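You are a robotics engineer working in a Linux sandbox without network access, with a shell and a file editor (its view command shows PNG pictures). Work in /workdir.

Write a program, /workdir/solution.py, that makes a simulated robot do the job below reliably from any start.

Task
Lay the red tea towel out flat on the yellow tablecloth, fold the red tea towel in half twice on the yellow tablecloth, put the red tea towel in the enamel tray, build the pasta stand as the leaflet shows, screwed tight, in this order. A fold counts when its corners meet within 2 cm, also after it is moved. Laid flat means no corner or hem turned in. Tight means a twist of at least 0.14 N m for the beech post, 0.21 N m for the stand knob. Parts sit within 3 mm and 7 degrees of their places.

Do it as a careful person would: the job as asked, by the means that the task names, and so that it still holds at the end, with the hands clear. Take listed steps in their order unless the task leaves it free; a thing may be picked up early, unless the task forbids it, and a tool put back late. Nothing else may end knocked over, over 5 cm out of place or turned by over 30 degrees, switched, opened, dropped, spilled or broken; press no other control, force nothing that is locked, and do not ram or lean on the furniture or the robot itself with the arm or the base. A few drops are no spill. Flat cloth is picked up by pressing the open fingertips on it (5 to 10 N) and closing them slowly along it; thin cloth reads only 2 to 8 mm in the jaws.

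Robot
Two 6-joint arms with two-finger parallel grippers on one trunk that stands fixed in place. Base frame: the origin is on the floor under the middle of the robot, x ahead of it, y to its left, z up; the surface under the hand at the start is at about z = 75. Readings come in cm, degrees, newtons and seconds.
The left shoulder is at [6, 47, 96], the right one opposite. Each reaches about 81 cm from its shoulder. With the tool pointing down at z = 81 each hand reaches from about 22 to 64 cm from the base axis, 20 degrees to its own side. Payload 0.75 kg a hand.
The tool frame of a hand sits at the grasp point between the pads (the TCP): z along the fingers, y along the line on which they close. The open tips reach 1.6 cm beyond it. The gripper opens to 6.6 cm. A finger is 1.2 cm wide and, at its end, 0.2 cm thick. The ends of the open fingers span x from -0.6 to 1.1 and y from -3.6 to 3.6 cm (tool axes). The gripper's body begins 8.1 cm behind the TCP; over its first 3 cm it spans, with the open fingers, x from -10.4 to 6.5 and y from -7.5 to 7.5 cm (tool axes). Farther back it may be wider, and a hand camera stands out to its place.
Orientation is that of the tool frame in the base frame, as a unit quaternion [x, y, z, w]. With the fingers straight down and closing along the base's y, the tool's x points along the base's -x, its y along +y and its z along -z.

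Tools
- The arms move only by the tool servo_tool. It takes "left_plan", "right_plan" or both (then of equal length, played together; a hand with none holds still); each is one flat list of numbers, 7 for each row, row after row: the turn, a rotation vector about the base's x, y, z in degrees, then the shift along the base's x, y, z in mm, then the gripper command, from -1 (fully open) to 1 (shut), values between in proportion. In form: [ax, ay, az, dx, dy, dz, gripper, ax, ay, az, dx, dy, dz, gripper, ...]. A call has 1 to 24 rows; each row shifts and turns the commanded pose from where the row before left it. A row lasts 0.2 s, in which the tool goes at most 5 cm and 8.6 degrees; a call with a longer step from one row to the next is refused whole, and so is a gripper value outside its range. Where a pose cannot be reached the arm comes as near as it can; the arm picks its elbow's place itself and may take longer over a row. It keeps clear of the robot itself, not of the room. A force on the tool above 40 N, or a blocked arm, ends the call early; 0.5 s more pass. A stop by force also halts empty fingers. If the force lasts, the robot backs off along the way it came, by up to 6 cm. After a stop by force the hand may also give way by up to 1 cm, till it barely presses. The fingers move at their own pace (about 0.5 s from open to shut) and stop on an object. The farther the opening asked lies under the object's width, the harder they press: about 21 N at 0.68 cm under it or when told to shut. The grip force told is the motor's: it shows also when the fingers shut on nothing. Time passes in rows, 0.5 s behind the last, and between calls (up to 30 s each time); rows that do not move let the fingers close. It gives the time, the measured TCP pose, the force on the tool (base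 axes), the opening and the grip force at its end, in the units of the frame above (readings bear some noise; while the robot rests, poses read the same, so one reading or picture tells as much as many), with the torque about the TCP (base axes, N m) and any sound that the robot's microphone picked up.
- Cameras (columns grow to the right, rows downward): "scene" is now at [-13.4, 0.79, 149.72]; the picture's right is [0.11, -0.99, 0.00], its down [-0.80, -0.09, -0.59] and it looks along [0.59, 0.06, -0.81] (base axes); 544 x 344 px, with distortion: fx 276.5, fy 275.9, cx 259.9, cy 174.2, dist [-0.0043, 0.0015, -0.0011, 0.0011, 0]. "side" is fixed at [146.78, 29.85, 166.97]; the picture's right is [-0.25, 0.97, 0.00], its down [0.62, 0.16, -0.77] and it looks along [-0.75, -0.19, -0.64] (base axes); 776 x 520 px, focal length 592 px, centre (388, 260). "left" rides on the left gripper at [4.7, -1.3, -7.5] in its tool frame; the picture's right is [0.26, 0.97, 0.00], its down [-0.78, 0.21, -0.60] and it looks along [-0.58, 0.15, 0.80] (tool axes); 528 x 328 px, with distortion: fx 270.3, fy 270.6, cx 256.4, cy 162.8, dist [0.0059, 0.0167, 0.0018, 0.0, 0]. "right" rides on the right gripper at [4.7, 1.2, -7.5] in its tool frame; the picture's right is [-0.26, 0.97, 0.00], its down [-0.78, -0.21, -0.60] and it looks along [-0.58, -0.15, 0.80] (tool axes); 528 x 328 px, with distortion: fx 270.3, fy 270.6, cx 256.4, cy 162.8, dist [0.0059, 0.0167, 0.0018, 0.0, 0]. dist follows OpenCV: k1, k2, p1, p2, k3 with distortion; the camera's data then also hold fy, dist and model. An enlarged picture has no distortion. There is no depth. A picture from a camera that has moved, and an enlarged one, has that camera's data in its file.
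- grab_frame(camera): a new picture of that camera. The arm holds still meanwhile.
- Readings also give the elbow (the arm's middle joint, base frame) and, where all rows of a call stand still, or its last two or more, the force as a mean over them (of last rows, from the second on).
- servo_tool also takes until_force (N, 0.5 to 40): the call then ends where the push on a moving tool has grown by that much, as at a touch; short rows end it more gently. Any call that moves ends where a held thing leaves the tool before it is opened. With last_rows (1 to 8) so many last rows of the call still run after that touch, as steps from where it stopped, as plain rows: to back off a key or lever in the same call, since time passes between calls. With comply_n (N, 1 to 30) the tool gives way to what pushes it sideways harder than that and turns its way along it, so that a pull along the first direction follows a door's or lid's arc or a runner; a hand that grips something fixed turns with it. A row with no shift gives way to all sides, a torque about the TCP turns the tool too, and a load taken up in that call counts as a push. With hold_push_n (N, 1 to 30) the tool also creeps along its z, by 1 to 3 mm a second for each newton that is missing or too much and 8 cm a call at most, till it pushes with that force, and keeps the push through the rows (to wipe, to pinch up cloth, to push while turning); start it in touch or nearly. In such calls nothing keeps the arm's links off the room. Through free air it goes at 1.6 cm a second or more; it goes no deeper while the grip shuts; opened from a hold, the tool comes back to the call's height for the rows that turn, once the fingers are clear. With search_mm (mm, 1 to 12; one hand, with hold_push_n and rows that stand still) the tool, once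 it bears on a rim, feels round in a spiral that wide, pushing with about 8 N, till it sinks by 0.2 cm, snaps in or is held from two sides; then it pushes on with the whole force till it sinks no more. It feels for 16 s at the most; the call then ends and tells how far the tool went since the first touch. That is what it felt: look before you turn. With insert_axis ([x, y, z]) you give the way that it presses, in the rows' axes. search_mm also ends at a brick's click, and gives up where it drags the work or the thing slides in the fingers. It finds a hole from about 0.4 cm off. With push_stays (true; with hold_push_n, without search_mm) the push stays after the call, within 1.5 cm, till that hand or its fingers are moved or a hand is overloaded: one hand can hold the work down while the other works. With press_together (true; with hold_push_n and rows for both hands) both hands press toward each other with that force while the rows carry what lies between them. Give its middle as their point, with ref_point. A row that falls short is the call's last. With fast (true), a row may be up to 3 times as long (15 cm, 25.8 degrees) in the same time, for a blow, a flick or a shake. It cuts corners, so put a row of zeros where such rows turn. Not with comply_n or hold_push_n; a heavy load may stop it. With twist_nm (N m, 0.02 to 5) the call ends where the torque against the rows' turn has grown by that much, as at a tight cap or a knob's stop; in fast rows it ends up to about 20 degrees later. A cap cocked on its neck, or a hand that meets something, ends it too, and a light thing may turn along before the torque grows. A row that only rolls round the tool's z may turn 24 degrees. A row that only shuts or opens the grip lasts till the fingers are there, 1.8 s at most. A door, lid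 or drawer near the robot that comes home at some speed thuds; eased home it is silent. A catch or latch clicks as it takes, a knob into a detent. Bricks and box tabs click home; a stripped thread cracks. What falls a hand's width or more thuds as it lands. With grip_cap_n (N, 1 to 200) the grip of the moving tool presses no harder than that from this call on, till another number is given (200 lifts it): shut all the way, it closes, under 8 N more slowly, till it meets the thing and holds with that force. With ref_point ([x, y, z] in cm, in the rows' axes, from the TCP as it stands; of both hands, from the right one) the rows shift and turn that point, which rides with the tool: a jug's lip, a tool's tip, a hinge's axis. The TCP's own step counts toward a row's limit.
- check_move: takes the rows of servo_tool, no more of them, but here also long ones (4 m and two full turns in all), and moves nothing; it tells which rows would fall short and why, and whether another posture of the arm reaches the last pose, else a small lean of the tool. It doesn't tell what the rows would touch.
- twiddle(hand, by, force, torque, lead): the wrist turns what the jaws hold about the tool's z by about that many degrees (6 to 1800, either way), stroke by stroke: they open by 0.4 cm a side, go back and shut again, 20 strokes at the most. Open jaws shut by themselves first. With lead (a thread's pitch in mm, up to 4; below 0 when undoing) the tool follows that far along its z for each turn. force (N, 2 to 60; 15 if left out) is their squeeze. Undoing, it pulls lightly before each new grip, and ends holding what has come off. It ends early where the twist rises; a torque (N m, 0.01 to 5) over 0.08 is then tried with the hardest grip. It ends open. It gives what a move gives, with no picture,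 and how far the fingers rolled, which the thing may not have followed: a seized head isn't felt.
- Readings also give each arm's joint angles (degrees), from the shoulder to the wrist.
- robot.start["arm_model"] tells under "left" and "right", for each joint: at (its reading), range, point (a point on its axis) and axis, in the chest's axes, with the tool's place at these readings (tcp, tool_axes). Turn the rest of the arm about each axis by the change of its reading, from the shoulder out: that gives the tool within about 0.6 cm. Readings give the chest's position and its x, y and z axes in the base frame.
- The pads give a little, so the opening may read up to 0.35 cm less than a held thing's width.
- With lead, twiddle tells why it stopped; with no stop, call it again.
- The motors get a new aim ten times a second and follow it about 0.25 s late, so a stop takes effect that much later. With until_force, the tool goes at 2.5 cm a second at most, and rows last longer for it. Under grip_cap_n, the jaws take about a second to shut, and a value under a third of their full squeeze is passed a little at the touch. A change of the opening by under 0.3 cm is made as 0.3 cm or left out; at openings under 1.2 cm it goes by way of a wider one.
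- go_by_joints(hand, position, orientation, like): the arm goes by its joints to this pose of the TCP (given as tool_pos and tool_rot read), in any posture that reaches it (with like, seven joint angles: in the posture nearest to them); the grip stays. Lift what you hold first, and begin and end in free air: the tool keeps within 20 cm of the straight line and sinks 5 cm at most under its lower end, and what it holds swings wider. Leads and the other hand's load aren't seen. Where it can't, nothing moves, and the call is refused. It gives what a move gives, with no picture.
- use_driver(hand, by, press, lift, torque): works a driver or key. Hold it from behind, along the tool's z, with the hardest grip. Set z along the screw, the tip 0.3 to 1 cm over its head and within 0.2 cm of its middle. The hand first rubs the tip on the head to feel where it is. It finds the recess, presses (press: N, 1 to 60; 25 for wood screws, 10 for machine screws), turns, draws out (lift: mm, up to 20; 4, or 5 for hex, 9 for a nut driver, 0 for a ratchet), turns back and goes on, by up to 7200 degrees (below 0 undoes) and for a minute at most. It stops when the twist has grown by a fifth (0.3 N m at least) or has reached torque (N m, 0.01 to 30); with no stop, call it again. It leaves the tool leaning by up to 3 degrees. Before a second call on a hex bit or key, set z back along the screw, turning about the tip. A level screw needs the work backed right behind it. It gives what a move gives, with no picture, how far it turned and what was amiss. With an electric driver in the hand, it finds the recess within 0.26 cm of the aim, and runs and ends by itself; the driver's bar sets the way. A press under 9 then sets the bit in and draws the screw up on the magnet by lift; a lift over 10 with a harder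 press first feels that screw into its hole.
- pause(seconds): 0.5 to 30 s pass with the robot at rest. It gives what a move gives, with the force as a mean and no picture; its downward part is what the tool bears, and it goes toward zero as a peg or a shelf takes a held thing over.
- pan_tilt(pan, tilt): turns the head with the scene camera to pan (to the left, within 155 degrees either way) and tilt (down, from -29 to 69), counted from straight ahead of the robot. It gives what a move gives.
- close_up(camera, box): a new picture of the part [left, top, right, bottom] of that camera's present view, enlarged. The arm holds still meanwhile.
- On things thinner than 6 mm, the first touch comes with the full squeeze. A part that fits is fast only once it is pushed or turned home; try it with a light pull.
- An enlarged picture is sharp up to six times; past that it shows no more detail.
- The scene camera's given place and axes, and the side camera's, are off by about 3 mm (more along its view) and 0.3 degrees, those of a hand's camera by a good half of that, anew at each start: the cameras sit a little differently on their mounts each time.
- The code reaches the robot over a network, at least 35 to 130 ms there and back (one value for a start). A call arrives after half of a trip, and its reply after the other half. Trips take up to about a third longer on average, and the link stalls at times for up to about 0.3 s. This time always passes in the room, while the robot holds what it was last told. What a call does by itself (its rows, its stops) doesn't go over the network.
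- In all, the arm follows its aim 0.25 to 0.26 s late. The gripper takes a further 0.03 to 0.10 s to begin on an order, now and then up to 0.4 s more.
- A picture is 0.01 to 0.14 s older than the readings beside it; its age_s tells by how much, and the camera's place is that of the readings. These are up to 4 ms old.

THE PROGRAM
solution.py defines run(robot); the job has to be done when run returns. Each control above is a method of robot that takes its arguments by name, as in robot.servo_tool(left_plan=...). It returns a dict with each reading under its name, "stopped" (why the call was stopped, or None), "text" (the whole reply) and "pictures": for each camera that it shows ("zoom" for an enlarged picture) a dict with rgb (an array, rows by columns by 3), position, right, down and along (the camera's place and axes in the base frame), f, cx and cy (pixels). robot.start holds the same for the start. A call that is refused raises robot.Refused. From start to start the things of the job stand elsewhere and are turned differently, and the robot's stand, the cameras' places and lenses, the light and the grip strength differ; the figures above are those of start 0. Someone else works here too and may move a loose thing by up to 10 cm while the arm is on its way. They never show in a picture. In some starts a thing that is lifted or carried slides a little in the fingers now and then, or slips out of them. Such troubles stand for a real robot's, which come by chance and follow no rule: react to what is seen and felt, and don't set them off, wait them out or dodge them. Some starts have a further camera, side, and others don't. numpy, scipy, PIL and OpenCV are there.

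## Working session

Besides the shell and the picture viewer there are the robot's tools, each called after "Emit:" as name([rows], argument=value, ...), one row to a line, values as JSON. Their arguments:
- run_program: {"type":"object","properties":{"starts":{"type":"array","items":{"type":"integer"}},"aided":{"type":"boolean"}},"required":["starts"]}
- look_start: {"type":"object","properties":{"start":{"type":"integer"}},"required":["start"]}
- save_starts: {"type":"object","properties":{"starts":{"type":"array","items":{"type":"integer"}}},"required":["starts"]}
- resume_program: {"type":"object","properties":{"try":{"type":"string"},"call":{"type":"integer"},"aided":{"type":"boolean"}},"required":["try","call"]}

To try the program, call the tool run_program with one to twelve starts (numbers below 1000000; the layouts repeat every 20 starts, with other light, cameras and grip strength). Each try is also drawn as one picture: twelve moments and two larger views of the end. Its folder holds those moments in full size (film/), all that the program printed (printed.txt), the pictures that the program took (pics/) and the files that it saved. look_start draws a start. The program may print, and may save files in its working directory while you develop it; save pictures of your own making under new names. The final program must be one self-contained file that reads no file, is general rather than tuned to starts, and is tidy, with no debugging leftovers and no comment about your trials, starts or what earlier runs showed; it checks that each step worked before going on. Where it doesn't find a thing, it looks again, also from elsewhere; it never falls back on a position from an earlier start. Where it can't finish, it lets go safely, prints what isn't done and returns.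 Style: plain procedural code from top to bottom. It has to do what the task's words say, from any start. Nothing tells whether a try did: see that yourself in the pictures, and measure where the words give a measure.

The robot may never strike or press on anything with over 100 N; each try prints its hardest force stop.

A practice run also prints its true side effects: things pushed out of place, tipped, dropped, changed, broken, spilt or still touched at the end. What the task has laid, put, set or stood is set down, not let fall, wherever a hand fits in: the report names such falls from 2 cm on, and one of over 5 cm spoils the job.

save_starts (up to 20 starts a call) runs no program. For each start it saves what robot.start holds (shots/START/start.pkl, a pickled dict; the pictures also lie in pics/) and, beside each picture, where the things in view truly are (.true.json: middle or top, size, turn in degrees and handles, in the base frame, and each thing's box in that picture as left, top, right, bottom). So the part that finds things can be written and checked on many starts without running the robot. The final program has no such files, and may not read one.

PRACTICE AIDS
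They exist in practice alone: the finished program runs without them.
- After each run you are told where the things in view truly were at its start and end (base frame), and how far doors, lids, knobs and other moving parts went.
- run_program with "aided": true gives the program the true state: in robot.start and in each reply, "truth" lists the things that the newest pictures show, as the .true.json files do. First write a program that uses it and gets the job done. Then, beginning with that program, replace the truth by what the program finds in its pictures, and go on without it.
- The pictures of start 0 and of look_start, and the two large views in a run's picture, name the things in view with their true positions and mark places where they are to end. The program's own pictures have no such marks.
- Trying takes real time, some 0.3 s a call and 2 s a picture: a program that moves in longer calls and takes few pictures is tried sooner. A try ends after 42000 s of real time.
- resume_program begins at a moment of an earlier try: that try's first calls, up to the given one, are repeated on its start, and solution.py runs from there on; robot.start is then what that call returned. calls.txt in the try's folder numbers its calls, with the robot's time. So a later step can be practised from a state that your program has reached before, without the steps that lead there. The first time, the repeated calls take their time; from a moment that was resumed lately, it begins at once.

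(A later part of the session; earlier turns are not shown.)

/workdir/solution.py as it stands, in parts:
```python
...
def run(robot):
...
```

```bash
cd /workdir && cp solution.py tmp/solution_166.py && rm -rf tmp/src_166 && cp -r src tmp/src_166
for k in 360 378; do ls runs/166_start$k | head; ls runs/166_start$k/pics | wc -l; ls runs/166_start$k/pics | grep scene.png | tr '\n' ' ' | cut -c1-900; echo; done; head -5 runs/166_start360/calls.txt | cut -c1-250
```

```text
calls.txt
film
film.png
pics
printed.txt
solution.py
658
000_scene.png 003_scene.png 

calls.txt
film
film.png
pics
printed.txt
solution.py
1102
000_scene.png 004_scene.png 079_scene.png 

1 3.8 s servo_tool
2 4.9 s pan_tilt
3 4.9 s grab_frame
4 5.0 s close_up
5 5.0 s close_up
```

```bash
cd /workdir && grep -n "^def \|^[A-Z_0-9]* *=" src/towel.py src/cloth.py | cut -c1-150
```

```text
src/towel.py:5:FINGERTIP = vec(0.35, 0, TIP)
src/towel.py:6:INSET = 1.6  # how far from its ends an edge is held
src/towel.py:7:BITE = {1: 4.7, 2: 4.5}
src/towel.py:8:LEAD = {1: 0.0, 2: 0.4}
src/towel.py:9:SPARE = {1: vec(0.3, 1.15), 2: vec(0.15, 0.15)}
src/towel.py:10:ASKEW = -6
src/towel.py:11:DIAGONAL = 36.5  # the angle between the towel's length and its diagonal
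src/towel.py:12:PINNED = 5.2  # how far from its corners the folded towel is pressed to slide it
src/towel.py:13:PASSES = 3  # how often the towel's steps are begun at the most
src/towel.py:14:SQUEEZE = 10  # N; a harder grip snags the cloth
src/towel.py:17:def fingertips(hand, point, height, yaw, tilt=None):
src/towel.py:34:def tips(hand):
src/towel.py:39:def yaw_of(hand):
src/towel.py:43:def on_table(x, y):
src/towel.py:48:def approach(goals, opening):
src/towel.py:54:def descend(goals):
src/towel.py:59:def hover(goals):
src/towel.py:64:def bear(plans, push, **options):
src/towel.py:73:def press(slopes, push):
src/towel.py:84:def close_along(drifts, push, gentle, lead):
src/towel.py:98:def unjam(hands, most=0.45, tries=2):
src/towel.py:106:def step_aside(hand, inward):
src/towel.py:121:def closing_along(way, point, hand):
src/towel.py:126:def edge_off(hand, point, inward):
src/towel.py:135:def gather(edges, layers=1, gentle=True, bite=5.4, lead=0.0, exact=False):
src/towel.py:151:def rub(points, yaw, tilt=None):
src/towel.py:160:def stroke(path, turn=0.0, within=0.7):
src/towel.py:172:def let_go(*hands, width=5.0):
src/towel.py:177:def aside(*hands):
src/towel.py:185:def let_down():
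src/towel.py:197:def see_table():
src/towel.py:201:def vacated(outline):
src/towel.py:209:def towel_in(pic):
src/towel.py:220:def see_towel():
src/towel.py:225:def see_tray():
src/towel.py:236:def area_in(outline):
src/towel.py:240:def same_place(tray, other, within):
src/towel.py:244:def move_tray(goal):
src/towel.py:262:def both(steps, step=2.5, exact=False, tilt=None, **options):
src/towel.py:273:def both_tips():
src/towel.py:277:def raised(pair, x, height):
src/towel.py:282:def take_edge(towel, inset):
src/towel.py:299:def level_pair(x, y, span):
src/towel.py:303:def spread(most):
src/towel.py:316:FLING = ((10, 0.8, 37.5), (20, 1.6, 37.5), (25, 2, 37.2), (25, 2, 34.5), (22, 2, 27), (18, 2, 20), (13, 2, 14), (9, 2, 9), (5, 1.5, 5
src/towel.py:317:TURN = ((27.4, 28), (33.5, 25.3), (37.3, 21), (37.5, 16))
src/towel.py:320:def is_flat(towel, leeway=0.0):
src/towel.py:327:def lies_along(towel):
src/towel.py:333:def tip_of(towel, way):
src/towel.py:340:def draw_out(by):
src/towel.py:350:def take_diagonal(towel):
src/towel.py:371:def take_corners(towel):
src/towel.py:388:def fling_out():
src/towel.py:401:def draw_on(corners, by):
src/towel.py:407:def draw_up(length):
src/towel.py:413:def inside_corner(corners, k):
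src/towel.py:417:def bring_near():
src/towel.py:433:def lay_flat(leeway):
src/towel.py:458:def slide(corners, goal, turn):
src/towel.py:475:def push_out(length):
src/towel.py:497:def sides_at(towel, back):
src/towel.py:507:def take_far_edge(towel, length, layers):
src/towel.py:535:def near_corners():
src/towel.py:541:def lower_half(pair):
src/towel.py:557:def swing(pair, length, radii, tilt, inward):
src/towel.py:564:def swing_over(span, inset, length, tilt, spare, within, beyond=0.0):
src/towel.py:596:def brush_off():
src/towel.py:601:def turn_out_hem(back):
src/towel.py:622:def measured(*size, within=2.5):
src/towel.py:633:def fold_once():
src/towel.py:641:def fold_again():
src/towel.py:649:def turn_round():
src/towel.py:655:def pat(corner, inward):
src/towel.py:667:def from_above(point, yaw):
src/towel.py:674:def see_layers(corner, inward, beside, fold):
src/towel.py:686:def jog(edge, way, short):
src/towel.py:705:def even_up(k, crease, fold):
src/towel.py:722:def see_packet():
src/towel.py:731:def side_in(m, low, high):
src/towel.py:736:def find_side(m):
src/towel.py:745:def slide_to_side():
src/towel.py:765:def take_stack(point):
src/towel.py:787:def lay_in_tray():
src/towel.py:805:def in_tray():
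src/towel.py:812:def fold_and_stow():
src/towel.py:838:def make_room():
src/towel.py:854:def tidy_towel():
src/cloth.py:10:def disc(radius):
src/cloth.py:15:def cells(points):
src/cloth.py:20:def places(cells, z=TABLE):
src/cloth.py:25:def largest(mask):
src/cloth.py:31:def filled(outline, like):
src/cloth.py:35:def tints(rgb, shown):
src/cloth.py:42:def table_map(pic, z=TABLE + 0.2):
src/cloth.py:60:def four_corners(outline):
src/cloth.py:69:def open_corner(m, where):
src/cloth.py:77:def corner_at(outline, guess, a, b):
src/cloth.py:95:def sharp_corners(outline, corners):
src/cloth.py:101:def sides_of(corners):
src/cloth.py:105:def edge_at(outline, point, inward):
src/cloth.py:112:def stripes_at(m, edge, inward, deep):
src/cloth.py:119:def stripes_along(towel, k):
src/cloth.py:126:def step_in(m, tint, axis, box):
src/cloth.py:134:def free_area(m):
src/cloth.py:140:def tray_in(pic):
src/cloth.py:160:def rectangle(middle, yaw, size):
src/cloth.py:165:def border(middle, yaw, size, gap=0.0):
```

```bash
cd /workdir && sed -n 1,460p src/towel.py
```

```text
# ---------------------------------------------------------------- handling the towel

FINGERTIP = vec(0.35, 0, TIP)
INSET = 1.6  # how far from its ends an edge is held
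BITE = {1: 4.7, 2: 4.5}
LEAD = {1: 0.0, 2: 0.4}
SPARE = {1: vec(0.3, 1.15), 2: vec(0.15, 0.15)}
ASKEW = -6
DIAGONAL = 36.5  # the angle between the towel's length and its diagonal
PINNED = 5.2  # how far from its corners the folded towel is pressed to slide it
PASSES = 3  # how often the towel's steps are begun at the most
SQUEEZE = 10  # N; a harder grip snags the cloth


def fingertips(hand, point, height, yaw, tilt=None):
    """The tool pose with the fingertips at that height over point, closing across yaw; the fingers lean only as far as the reach asks.

    With a tilt, the hand is tipped away from the robot by that, or by as much as keeps it clear of the robot.
    """
    point = at_height(point, TABLE + height)
    out = bearing(point - shoulder(hand))
    toward = out + wrap(yaw - out, 180) * (height < 1 or tilt is not None)
    least = 3 * max(height - 38, 0) - 3 * max(21 - apart(point, shoulder(hand)), 0) * (1 < height < 15 and tilt is None)
    tipped = LEVEL if tilt is None else rot((0, np.clip(6 * (26.3 - point[0]), tilt, 32), 0))
    for lean in range(32 if hand == "right" and height < 1 else int(least), 84, 2):
        R = tipped @ rot(lean * heading(toward - 90)) @ tool(yaw)
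        if norm(point - R @ (FINGERTIP + 20 * UP) - shoulder(hand)) < REACH - np.clip(1.7 - height / 12, 1, 1.5):
            break
    return point - R @ FINGERTIP, R


def tips(hand):
    p, R = pose(hand)
    return p + R @ FINGERTIP


def yaw_of(hand):
    return bearing(pose(hand)[1][:, 1]) - 90


def on_table(x, y):
    """A place on the tablecloth, counted from the table's edge and from the board with the stand's parts."""
    return vec(S["edge"] + x, S["board"] + y, TABLE)


def approach(goals, opening):
    """Brings the hands to a little above their poses, and makes sure that the towel still lies as last seen."""
    travel({hand: (p - 0.7 * at_height(R[:, 2], 0) + 4 * UP, R) for hand, (p, R) in goals.items()}, TABLE + 8, opening=opening)
    need(not vacated(S["towel"]), "the towel has been moved")


def descend(goals):
    """Lowers the fingertips to their poses 0.7 cm over the towel; leaning fingers slide forward as they press, and stay back by that."""
    reach({hand: (p - 0.7 * at_height(R[:, 2], 0), R) for hand, (p, R) in goals.items()}, 0.4, 2.0)


def hover(goals):
    approach(goals, 0)
    descend(goals)


def bear(plans, push, **options):
    """Plays rows, {hand: rows}, while the fingertips keep up a push on the cloth."""
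    stopped = call("servo_tool", **{hand + "_plan": rows for hand, rows in plans.items()}, hold_push_n=push, insert_axis=[0, 0, -1], **options)["stopped"]
    hs('bear')
    for hand in plans:
        pushed(hand, -UP)
    return not stopped


def press(slopes, push):
    """Presses the open fingertips on the cloth, and turns each hand till its closing line has its slope, {hand: degrees}."""
    for k in range(4):
        lines = {hand: pose(hand)[1][:, 1] for hand in slopes}
        turns = {hand: turn_onto(y, unit(at_height(y, 0)) + np.radians(slopes[hand]) * UP) for hand, y in lines.items()}
        if k and all(norm(rotvec(turns[hand])) < 0.4 and S["force"][hand][2] > 0.7 * push for hand in slopes):
            break
        bear({hand: row((ORIGIN, LEVEL), (ORIGIN, turn), S["grip"][hand], 8 / max(norm(rotvec(turn)), 8)) + still([S["grip"][hand]] * (2 if k else 4))
              for hand, turn in turns.items()}, push, push_stays=True)


def close_along(drifts, push, gentle, lead):
    """Shuts the pressed fingers slowly, if gentle with less force; each hand goes along by its drift for each cm that they shut."""
    for _ in range(3):
        start = max(S["opening"][hand] for hand in drifts)
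        openings = [start, *np.arange(start - 0.55, 1.2, -0.55), 0]
        plans = {hand: [row((ORIGIN, LEVEL), ((a - max(b, 0.6) + 2 * lead * (a == start)) * drift, LEVEL), max(b, 1.25 * gentle))
                        for a, b in zip(openings, openings[1:])] for hand, drift in drifts.items()}
        if bear({hand: sum(rows, []) + [0.0] * 6 + rows[-1][6:] for hand, rows in plans.items()}, push):
            break
    if gentle:
        bear({hand: still([0] * 3) for hand in drifts}, 1.5, grip_cap_n=SQUEEZE)
    S["grip"].update(dict.fromkeys(drifts, 0))


def unjam(hands, most=0.45, tries=2):
    """Cloth that stands crosswise keeps the jaws from gripping; it falls in line when they open a little and shut again."""
    for _ in range(tries):
        jammed = [hand for hand in hands if S["opening"][hand] > most + angle(pose(hand)[1][:, 2], -UP) / 120]
        if jammed:
            bear({hand: still([2.2, 0]) for hand in jammed}, 5)


def step_aside(hand, inward):
    """While a hem stays crosswise in the jaws, the hand tips its inner finger off the cloth and takes hold nearer the other hand; returns by how much."""
    by, steps = 1.2 * unit(at_height(both_tips().mean(0) - tips(hand), 0)), 0
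    while S["opening"][hand] > 0.97 and steps < 3:
        p, R, steps = tips(hand), pose(hand)[1], steps + 1
        tipped = rot(14 * np.cross(inward, UP)) @ R
        bear({hand: still([2.2])}, 3, push_stays=True)
        path = [leaning(hand, at, axes, bearing(by), 0.8, FINGERTIP) for at, axes in ((p + 0.25 * UP, tipped), (p + 0.25 * UP + by, tipped), (p + by, R))]
        follow(lines({hand: path}, 0.6), {hand: 2.2}, hold_push_n=3, insert_axis=[0, 0, -1], push_stays=True)
        bear({hand: still([2.2, 0])}, 5)
        S["grip"][hand] = 0
        log('STEPPED', hand, S["opening"][hand])
    return 0.7 * steps


def closing_along(way, point, hand):
    """The yaw at which a hand's jaws close along a way at that point."""
    return bearing(way) + (90 if angle(way, heading(bearing(point - shoulder(hand)) - 60)) < 130 else -90)


def edge_off(hand, point, inward):
    """How much farther inward than point the hand's own camera shows the towel's edge."""
    shown = places(np.argwhere(table_map(look(hand))["towel"])) - point
    along = (shown @ inward)[(abs(shown @ np.cross(UP, inward)) < 0.8) & (abs(shown @ inward) < 2.5)]
    off = np.percentile(along, 3) - 0.15 if len(along) > 25 else 0.0
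    log('edge off', hand, off, len(along))
    return off * (abs(off) < 1.6)


def gather(edges, layers=1, gentle=True, bite=5.4, lead=0.0, exact=False):
    """Takes the cloth by its edge, {hand: (point, the way inward)}: one finger pins it that far in, and the other sweeps the edge up to that."""
    goals, slopes, gap = {}, {}, min(OPEN - bite, 1.3)
    for hand, (point, inward) in edges.items():
        goals[hand] = fingertips(hand, point + (bite - gap) / 2 * inward, 0.7, closing_along(inward, point, max(edges)))
        slopes[hand] = max(0.8 * layers - 0.3, 0) * np.sign(goals[hand][1][:, 1] @ inward)
    approach(goals, bite + gap)
    descend({hand: (p + (exact and edge_off(hand, *edges[hand])) * edges[hand][1], R) for hand, (p, R) in goals.items()})
    press(slopes, 7)
    hs("pressed"); peek(layers == 2)
    close_along({hand: inward / 2 for hand, (_, inward) in edges.items()}, 7, gentle, lead)
    if min(S["opening"][hand] for hand in edges) < 0.15:
        let_go(*edges)
        raise Failed("a hand did not get hold of the towel")


def rub(points, yaw, tilt=None):
    """Takes the pressed fingertips to their points, {hand: point}."""
    goals = {hand: fingertips(hand, point, 0.7, yaw, tilt) for hand, point in points.items()}
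    follow(lines({hand: [(p + (tips(hand)[2] - TABLE - 0.7) * UP, R)] for hand, (p, R) in goals.items()}, 0.9),
           rest=0, hold_push_n=4, insert_axis=[0, 0, -1], push_stays=True)
    for hand in points:
        pushed(hand, -UP)


def stroke(path, turn=0.0, within=0.7):
    """The left hand presses its shut fingertips on the towel and slides it along the path, turning with it."""
    yaws = bearing(path[0] - shoulder("left")) + turn * np.linspace(-0.5, 0.5, len(path))
    hover({"left": fingertips("left", path[0], 0.7, yaws[0])})
    bear({"left": still([0] * 5)}, 4, push_stays=True)
    for point, yaw in [*zip(path[1:], yaws[1:]), (path[-1], yaws[-1])]:
        if apart(point, tips("left")) > within:
            rub({"left": point}, yaw)
            hs('stroked')
    rise(["left"], TABLE + 5, rest=0)


def let_go(*hands, width=5.0):
    S["grip"].update(dict.fromkeys(hands, width))
    call("servo_tool", **{hand + "_plan": still([width]) for hand in hands}, grip_cap_n=200)


def aside(*hands):
    """Takes hands just out of the scene camera's view of the towel."""
    spots = dict(left=(vec(25, 13, -3), tool(25)), right=(vec(20, 35, -3), tool(70)))
    goals = {hand: (shoulder(hand) + p, R) for hand, (p, R) in spots.items() if hand in hands and norm(shoulder(hand) + p - pose(hand)[0]) > 3}
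    if goals:
        travel(goals, TABLE + 9, 4.7)


def let_down():
    """Sets down on the table what the hands may still hold of the towel, and takes them aside."""
    heights = {hand: tips(hand)[2] - TABLE for hand in HANDS if S["grip"][hand] == 0 and S["opening"][hand] > 0.08}
    if max(heights.values(), default=0) > 4.5:
        aside(*(hand for hand in HANDS if hand not in heights))
        by = (on_table(8, 11) - tips(max(heights))) * (max(heights.values()) > 12)
        carry({hand: [fingertips(hand, tips(hand) + by, h, yaw_of(hand)) for h in (height, 3)] for hand, height in heights.items()}, 3)
    if heights:
        let_go(*heights)
    aside(*HANDS)


def see_table():
    return look("scene", box_corners((20, 68), (4, 62), (TABLE,)))


def vacated(outline):
    """Whether bare tablecloth now shows within the outline of a thing."""
    bare = table_map(see_table(), outline[0, 2])["bare"]
    within = cv2.erode(filled(cells(outline), bare).astype(np.uint8), disc(0.6))
    log('vacated', within[bare].sum() * CELL ** 2)
    return within[bare].sum() * CELL ** 2 > 12


def towel_in(pic):
    """The towel's outline, its corners counter-clockwise from the near right one, and how much is missing of their tips."""
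    m = table_map(pic)
    outline = S["towel"] = places(largest(m["towel"]))
    need(len(outline) > 100, "the towel is not to be seen")
    corners = places(four_corners(cells(outline)))
    corners, cut = sharp_corners(outline, np.roll(corners, -np.argmin(corners[:, 0] + corners[:, 1]), 0))
    tw('seen', corners)
    return dict(map=m, outline=outline, corners=corners, cut=cut)


def see_towel():
    let_down()
    return towel_in(see_table())


def see_tray():
    let_down()
    tray = tray_in(see_table())
    if not tray:
        park()
        tray = tray_in(look("scene", box_corners((20, 75), (25, 76), (TABLE,))))
    log('tray', tray)
    need(tray, "the tray is not to be seen")
    return tray


def area_in(outline):
    return cv2.contourArea(outline[:, :2].astype(np.float32))


def same_place(tray, other, within):
    return apart(tray[0], other[0]) < within and abs(wrap(tray[1] - other[1], 180)) < 5 * within


def move_tray(goal):
    """Slides the tray by its wall to the goal, turning it where it is farthest from the board, and notes where it first stood."""
    tray = see_tray()
    if not same_place(tray, goal, 2):
        middle, yaw = min(tray, goal, key=lambda at: at[0][1])
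        clear = vec(middle[0], 0.3 * middle[1] + 0.7 * max(tray[0][1], goal[0][1]), TABLE), yaw
        steps = zip(*([*np.linspace(a, b, 5), *np.linspace(b, c, 5)[1:]] for a, b, c in zip(tray, clear, goal)))
        (p, R), *path = [(at_height(middle + heading(yaw + 90) * TRAY[1] / 2, TABLE + RIM + 0.3), tool(yaw)) for middle, yaw in steps]
        travel({"left": (p + 4 * UP, R)}, TABLE + 10, opening=3.4)
        need(not vacated(rectangle(tray[0] + RIM * UP, tray[1], TRAY)), "the tray has been moved")
        reach({"left": (p, R)}, step=1.5)
        S.setdefault("home", tray)
        grip("left", 0)
        carry({"left": path}, 1.2)
        let_go("left", width=3)
        need(same_place(see_tray(), goal, 2), "the tray did not come along")


def both(steps, step=2.5, exact=False, tilt=None, **options):
    """Both hands carry the towel; each step gives the places of the right and the left fingertips."""
    paths = {hand: [fingertips(hand, pair[k], pair[k][2] - TABLE, bearing(pair[1] - pair[0]) + S["twist"][hand], tilt) for pair in steps]
             for k, hand in enumerate(("right", "left"))}
    need(carry(paths, step, within=2.5, **options), "the towel slipped from a hand")
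    for _ in range(2 * exact):
        hs('  exact?')
        paths = {hand: path[-1:] for hand, path in paths.items() if norm(pose(hand)[0] - path[-1][0]) > 0.4}
        need(not paths or carry(paths, 1.0, within=2.5), "the towel slipped from a hand")


def both_tips():
    return np.array([tips("right"), tips("left")])


def raised(pair, x, height):
    """Two places on the table, moved ahead by x and lifted to height; either may differ between the two."""
    return np.c_[pair[:, 0] + x, pair[:, 1], np.zeros(2) + TABLE + height]


def take_edge(towel, inset):
    """Both hands gather the near edge and lift it; the left end may be rolled in, and is taken that far from its side."""
    corners = towel["corners"]
    v = unit(corners[3] - corners[0])
    u = np.cross(v, UP)
    ahead, beside = (towel["outline"] - corners[0]) @ u, (towel["outline"] - corners[0]) @ v
    right = corners[0] + (INSET + beside[(abs(ahead - 5.4) < 1) & (beside < 4)].max(initial=0)) * v
    gather(dict(right=(right, u), left=(corners[3] - inset * v, u)))
    unjam(HANDS)
    step_aside("right", u)
    hs('pinched')
    S["twist"] = {hand: wrap(yaw_of(hand) - bearing(tips("left") - tips("right"))) for hand in HANDS}
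    held, back = both_tips(), min(both_tips()[:, 0].min() - S["edge"] - 0.5, 7)
    both([raised(held, -0.5, 1.5)], 1.2, rest=0)
    both([raised(held, -back / 2, 4.5), raised(held, -back, 6)], 1.2, True)


def level_pair(x, y, span):
    return np.array([on_table(x, y), on_table(x, y + span)])


def spread(most):
    """Moves the left hand away from the right one till both feel the pull of the edge between them; returns the span at which it is just taut."""
    way, felt, pull = unit(at_height(tips("left") - tips("right"), 0)), [], np.zeros(2)
    while apart(tips("left"), tips("right")) < most and (pull < (2, 1.2)).any():
        need(not shift("left", 1.0 * way)["stopped"] and min(S["opening"].values()) > 0.08, "the towel slipped from a hand")
        felt.append(vec(S["force"]["right"] @ way, -S["force"]["left"] @ way))
        pull = felt[-1] - np.median(felt[:-1] or felt, 0)
        hs('spread')
    return apart(tips("left"), tips("right")) - max(pull.min(), 0) / 8 + 0.1


# ---------------------------------------------------------------- laying flat and folding

FLING = ((10, 0.8, 37.5), (20, 1.6, 37.5), (25, 2, 37.2), (25, 2, 34.5), (22, 2, 27), (18, 2, 20), (13, 2, 14), (9, 2, 9), (5, 1.5, 5.5), (1.5, 1.5, 4), (-2, 1.5, 3.8))
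TURN = ((27.4, 28), (33.5, 25.3), (37.3, 21), (37.5, 16))


def is_flat(towel, leeway=0.0):
    """Whether the towel lies along the table at its full size, with no more than a little of a corner or hem missing."""
    short = np.tile(TOWEL, 2) - sides_of(towel["corners"])
    log('flat?', short, towel["cut"], area_in(towel["outline"]) / np.prod(TOWEL))
    return lies_along(towel) and max(towel["cut"].max() - 1.3, short.max() - 2.2) < leeway and area_in(towel["outline"]) > 0.9 * np.prod(TOWEL)


def lies_along(towel):
    """Whether the towel lies at about its full length, with a short edge toward the robot."""
    corners = towel["corners"]
    return (sides_of(corners) > (29.5, 0, 25, 11)).all() and abs(bearing(corners[1] - corners[0])) < 45


def tip_of(towel, way):
    """The point of the towel that lies farthest that way, and the way inward from it."""
    outline = towel["outline"]
    tip = outline[np.argmax(outline @ way)]
    return tip, unit(outline[abs(np.linalg.norm(outline - tip, axis=1) - 5) < 1].mean(0) - tip)


def draw_out(by):
    """Lifts the towel by what the left hand holds and lays it down trailing, that far off its usual place; returns the tip that hung lowest."""
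    held, yaw, start = tips("left"), yaw_of("left"), on_table(-1, 1) + by
    up = [(held, 3, yaw), (0.8 * held + 0.2 * start, 25, yaw), (0.4 * held + 0.6 * start, 46, 90), (start, 46, 90)]
    for way in (up, [(start + run * heading(24), 46 - 0.9 * run, 100) for run in (23, 47)]):
        need(carry({"left": [fingertips("left", *at) for at in way]}, rest=4), "the towel slipped from the hand")
    hs('rope'); tw('rope')
    return tip_of(towel_in(see_table()), heading(205))


def take_diagonal(towel):
    """Gets two opposite corners out of a heap, or by its top layer out of a packet: what hangs lowest is a corner, and from a corner the opposite one."""
    (tip, inward), by, goal = tip_of(towel, heading(145)), ORIGIN, on_table(4, 2.5)
    S["by top"] = area_in(towel["outline"]) < 0.35 * np.prod(TOWEL) and not S.get("by top")
    if S["by top"]:
        gather(dict(left=(tip + 4 * inward, inward)), 0, bite=3.2)
    else:
        gather(dict(left=(tip, inward)), bite=4.2)
    for k in range(6):
        tip, inward = draw_out(by)
        log('ROPE', apart(tip, tips("left")), tip - goal)
        if apart(tip, tips("left")) < 35 + 4 * (S["opening"]["left"] > 0.45):
            gather(dict(left=tip_of(see_towel(), heading(205 + 25 * (-1) ** k))), bite=3.6)
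            by = ORIGIN
        elif apart(tip, goal) > 3:
            by = by + goal - tip
        else:
            return gather(dict(right=(tip, heading(np.clip(bearing(inward), -10, 12)))))
    raise Failed("no corner of the towel came free")


def take_corners(towel):
    """Draws the towel up over the table's edge by its diagonal, which lays out its other corners, and takes the one next to the right hand's."""
    take_diagonal(towel)
    hs('pinched')
    S["twist"] = dict.fromkeys(HANDS, 0)
    ways = dict(right=((tips("right"), 4), (on_table(6, 4), 26), (on_table(4.5, 2.5), 31)), left=((on_table(41, 14), 8), (on_table(36, 20), 26), (on_table(24, 34), 31)))
    need(carry({hand: [fingertips(hand, *at, 95) for at in way] for hand, way in ways.items()}), "the towel slipped from a hand")
    both([raised(level_pair(4.5, 2.5, 39), 0, 31)], rest=5)
    sv('diag')
    both([raised(level_pair(4.5, 2.5, span), x, height) for span, x, height in ((39, -6.5, 31), (39, -6.5, 21), (39, 0, 13), (39, 9, 9), (33, 17, 6))], 1.8)
    let_go("left")
    aside("left")
    gather(dict(left=tip_of(towel_in(see_table()), heading(215))), bite=3.6)
    hs('pinched')
    need(carry({"left": [fingertips("left", tips("left") + vec(4, 3, 0), 8, 100)]}), "the towel slipped from the hand")


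def fling_out():
    """Hangs the towel by the edge that the hands hold and swings it out onto the tablecloth, so that this edge falls over the table's."""
    pair = level_pair(3.7, 3, min(apart(*both_tips()) - 0.5, 19))
    both([raised(pair, 8, 14), raised(pair, 8, 28), raised(pair, 0, 37.5)], 3.5)
    pair[1] = pair[0] + vec(-1, spread(TOWEL[1] - 3.5), 0)
    both([raised(pair, 0, 37.5)], 1.5)
    call("pause", seconds=1.0)
    hs('hang'); tw('hang', None, 0)
    both([raised(pair + vec(0, y, 0), x, height) for x, y, height in FLING], 14.5, fast=True)
    let_go(*HANDS)
    attempt(draw_up, TOWEL[0])


def draw_on(corners, by):
    """Draws the towel away from the robot by the middle of its far edge."""
    start = corners[1:3].mean(0) - 1.5 * np.cross(unit(corners[2] - corners[1]), UP)
    stroke([start, start + np.clip(by, 2, 12) * heading(0)])


def draw_up(length):
    """Draws the towel's near edge up over the table's edge, which turns out hems and corners."""
    corners = see_towel()["corners"]
    draw_on(corners, S["edge"] + 2.5 + length * unit(corners[2] - corners[1])[1] - corners[1:3, 0].min())


def inside_corner(corners, k):
    return corners[k] + 2 * (unit(corners[k - 1] - corners[k]) + unit(corners[k - 3] - corners[k]))


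def bring_near():
    """Slides the towel till both hands can take its near edge, and returns what is seen of it then."""
    goal = on_table(3.2, 2.6)
    for _ in range(5):
        towel = see_towel()
        corners = towel["corners"]
        if corners[::3, 0].min() < goal[0] - 1.9:
            draw_on(corners, goal[0] + 1 - corners[::3, 0].min())
        elif apart(corners[0], shoulder("right")) > apart(goal, shoulder("right")) + 1.5 or corners[0, 1] < goal[1] - 1.6:
            leading = 3 * (bearing(goal - corners[0]) % 360 < 150)
            stroke(inside_corner(corners, leading) + np.array([ORIGIN, goal - corners[0]]), -np.clip(bearing(corners[1] - corners[0]), -35, 35))
        else:
            return towel
    raise Failed("the towel is not where both hands reach it")


def lay_flat(leeway):
    """Shakes the towel out by its near edge; if that is not free, or four such shakes have not helped, by two corners."""
    towel = see_towel()
    if not is_flat(towel, leeway):
        S["shakes"] = (S.get("shakes", 0) + 1) % 5 * lies_along(towel)
        if S["shakes"]:
            take_edge(bring_near(), 4.2 if S["shakes"] == 3 else 2.2)
        else:
            take_corners(towel)
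        fling_out()
        towel = see_towel()
        if not lies_along(towel) and (towel["corners"][2] - towel["corners"][1])[1] > TOWEL[1] - 3:  # a corner that lies folded far in falls out over the edge
            push_out(TOWEL[0])
            draw_up(TOWEL[0] - 9)
            draw_up(TOWEL[0])
            towel = see_towel()
        for k in np.flatnonzero((abs(towel["cut"] - 1.4) < 0.6) & lies_along(towel)):
            pat(towel["corners"][k], unit(inside_corner(towel["corners"], k) - towel["corners"][k]))
            towel = see_towel()
        need(is_flat(towel, leeway), "the towel does not lie flat")
    S["shakes"], S["stripes"] = 0, {fold: stripes_along(towel, fold) for fold in (1, 2)}
    S["lay flat"] = S.get("lay flat") or is_flat(towel)
    checkpoint('flat')


def slide(corners, goal, turn):
    """Strokes the towel till its far right corner is at goal; the fingers press where that also turns it by about that much."""
    middle, best = corners.mean(0), (np.inf, None)
```

```bash
cd /workdir && ls runs/166_start360/pics | grep png | tr '\n' ' ' | sed 's/.png//g' | cut -c1-2500; cat tmp/vv.py; cat runs/166_start360/pics/$(ls runs/166_start360/pics | grep zoom.json | tail -1)
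```

```text
000_left 000_right 000_scene 000_side 003_scene 004_zoom 005_zoom 006_zoom 007_zoom 008_zoom 009_zoom 010_zoom 011_zoom 012_zoom 015_left 017_left 020_left 022_left 025_left 027_left 030_left 036_right 038_right 041_right 043_right 047_right 051_right 055_right 059_zoom 060_zoom 061_zoom 064_zoom 073_zoom 074_zoom 075_zoom 077_zoom 086_zoom 088_zoom 1004_zoom 1007_zoom 1009_zoom 1020_zoom 1025_zoom 1027_zoom 1041_zoom 1043_zoom 1058_zoom 1060_zoom 1066_zoom 1067_zoom 1069_zoom 1079_zoom 1083_zoom 1085_zoom 1094_zoom 1097_zoom 1099_zoom 1109_zoom 1112_zoom 1114_zoom 1124_zoom 1127_zoom 1129_zoom 112_zoom 1139_zoom 1140_zoom 1142_zoom 1152_zoom 1155_zoom 1157_zoom 115_zoom 1167_zoom 1170_zoom 1172_zoom 1181_zoom 1187_zoom 1192_zoom 1197_zoom 1200_zoom 1202_zoom 1212_zoom 1217_zoom 1222_zoom 1224_zoom 122_zoom 1237_zoom 1239_zoom 123_zoom 124_zoom 1260_zoom 1262_zoom 1269_zoom 126_zoom 1277_zoom 1278_zoom 1279_zoom 1281_zoom 1289_zoom 1291_zoom 1298_zoom 1300_zoom 1322_zoom 1323_zoom 1325_zoom 1331_zoom 1333_zoom 1340_zoom 1342_zoom 1348_zoom 1350_zoom 1356_zoom 1358_zoom 1381_zoom 1383_zoom 1389_zoom 1390_zoom 1391_zoom 1393_zoom 1400_zoom 1402_zoom 1425_zoom 1427_zoom 1433_zoom 1434_zoom 1435_zoom 1437_zoom 1443_zoom 1445_zoom 1452_zoom 1454_zoom 1478_zoom 1480_zoom 1488_zoom 1489_zoom 148_zoom 1491_zoom 1501_zoom 1504_zoom 1506_zoom 150_zoom 1515_zoom 1518_zoom 1520_zoom 1530_zoom 1533_zoom 1535_zoom 1544_zoom 1547_zoom 1549_zoom 1559_zoom 1562_zoom 1564_zoom 1573_zoom 1576_zoom 1578_zoom 157_zoom 1586_zoom 1588_zoom 158_zoom 1598_zoom 159_zoom 1601_zoom 1603_zoom 1612_zoom 1615_zoom 1617_zoom 161_zoom 1626_zoom 1632_zoom 1634_zoom 1648_zoom 1650_zoom 1672_zoom 1674_zoom 1681_zoom 1682_zoom 1684_zoom 168_zoom 1691_zoom 1697_zoom 170_zoom 191_zoom 193_zoom 201_zoom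 202_zoom 203_zoom 205_zoom 226_zoom 228_zoom 237_zoom 238_zoom 240_zoom 250_zoom 253_zoom 255_zoom 265_zoom 269_zoom 271_zoom 281_zoom 283_zoom 293_zoom 296_zoom 298_zoom 308_zoom 311_zoom 313_zoom 323_zoom 326_zoom 328_zoom 338_zoom 341_zoom 343_zoom 353_zoom 358_zoom 360_zoom 376_zoom 379_zoom 401_zoom 403_zoom 409_zoom 417_zoom 426_zoom 427_zoom 428_zoom 430_zoom 449_zoom 451_zoom 458_zoom 459_zoom 460_zoom 462_zoom 484_zoom 486_zoom 492_zoom 493_zoom 494_zoom 496_zoom 508_zoom 511_zoom 513_zoom 523_zoom 526_zoom 528_zoom 538_zoom 544_zoom 546_zoom 560_zoom 565_zoom 567_zoom 577_zoom 580_zoom 582_zoom 593_zoom 596_zoom 598_zoom 607_zoom 610_zoom 612_zoom 622_zoom 625_zoom 627_zoom 634_zoom 636
# vv.py COLS W run:pattern ... : raw pictures of several runs
import sys,pickle,glob,numpy as np,cv2,os
os.path.exists("/workdir/tmp/m.png") and os.remove("/workdir/tmp/m.png")
cols,W=int(sys.argv[1]),int(sys.argv[2]);ims=[]
for a in sys.argv[3:]:
    r,n,*sl=a.split(':',2);fs=sorted(glob.glob(f'/workdir/runs/{r}*/pic_*{n}.pkl'))
    for f in eval(f"fs[{sl[0]}]") if sl else fs:
        p=pickle.load(open(f,'rb'));p=p['rgb'] if isinstance(p,dict) else p
        im=cv2.resize(np.ascontiguousarray(p[...,::-1]).astype(np.uint8),(W,int(W*.64)),interpolation=cv2.INTER_AREA);cv2.putText(im,r+' '+os.path.basename(f)[4:-4],(4,14),0,.5,(255,0,0));ims.append(im)
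while len(ims)%cols: ims.append(ims[0]*0)
cv2.imwrite('/workdir/tmp/m.png',np.vstack([np.hstack(ims[i:i+cols]) for i in range(0,len(ims),cols)]))
{"position": [-13.08, 1.08, 150.2], "right": [0.1401, -0.9901, 0.0], "down": [-0.7594, -0.1074, -0.6417], "along": [0.6354, 0.0899, -0.7669], "f": 710.6, "cx": 480.5, "cy": 132.4, "age_s": 0.092}
```

```bash
cd /workdir && cat > tmp/pv.py <<'EOF'
# pv.py COLS W RUN_startK n1 n2 ... : pictures of a final-build run, cropped to the towel area
import sys,cv2,numpy as np,glob,os
cols,W=int(sys.argv[1]),int(sys.argv[2]);ims=[];run=None
for a in sys.argv[3:]:
    if '_start' in a: run=a;continue
    f=glob.glob(f'/workdir/runs/{run}/pics/{int(a):03d}_*.png')[0]
    im=cv2.imread(f);h,w=im.shape[:2]
    im=cv2.resize(im,(W,int(W*.66)),interpolation=cv2.INTER_AREA);cv2.putText(im,run[-3:]+' '+a,(4,14),0,.5,(255,0,0));ims.append(im)
while len(ims)%cols: ims.append(ims[0]*0)
cv2.imwrite('/workdir/tmp/m.png',np.vstack([np.hstack(ims[i:i+cols]) for i in range(0,len(ims),cols)]))
EOF
python3 tmp/pv.py 3 560 166_start360 73 112 122 157 201 237 353 426 458
```

```text
(no output)
```

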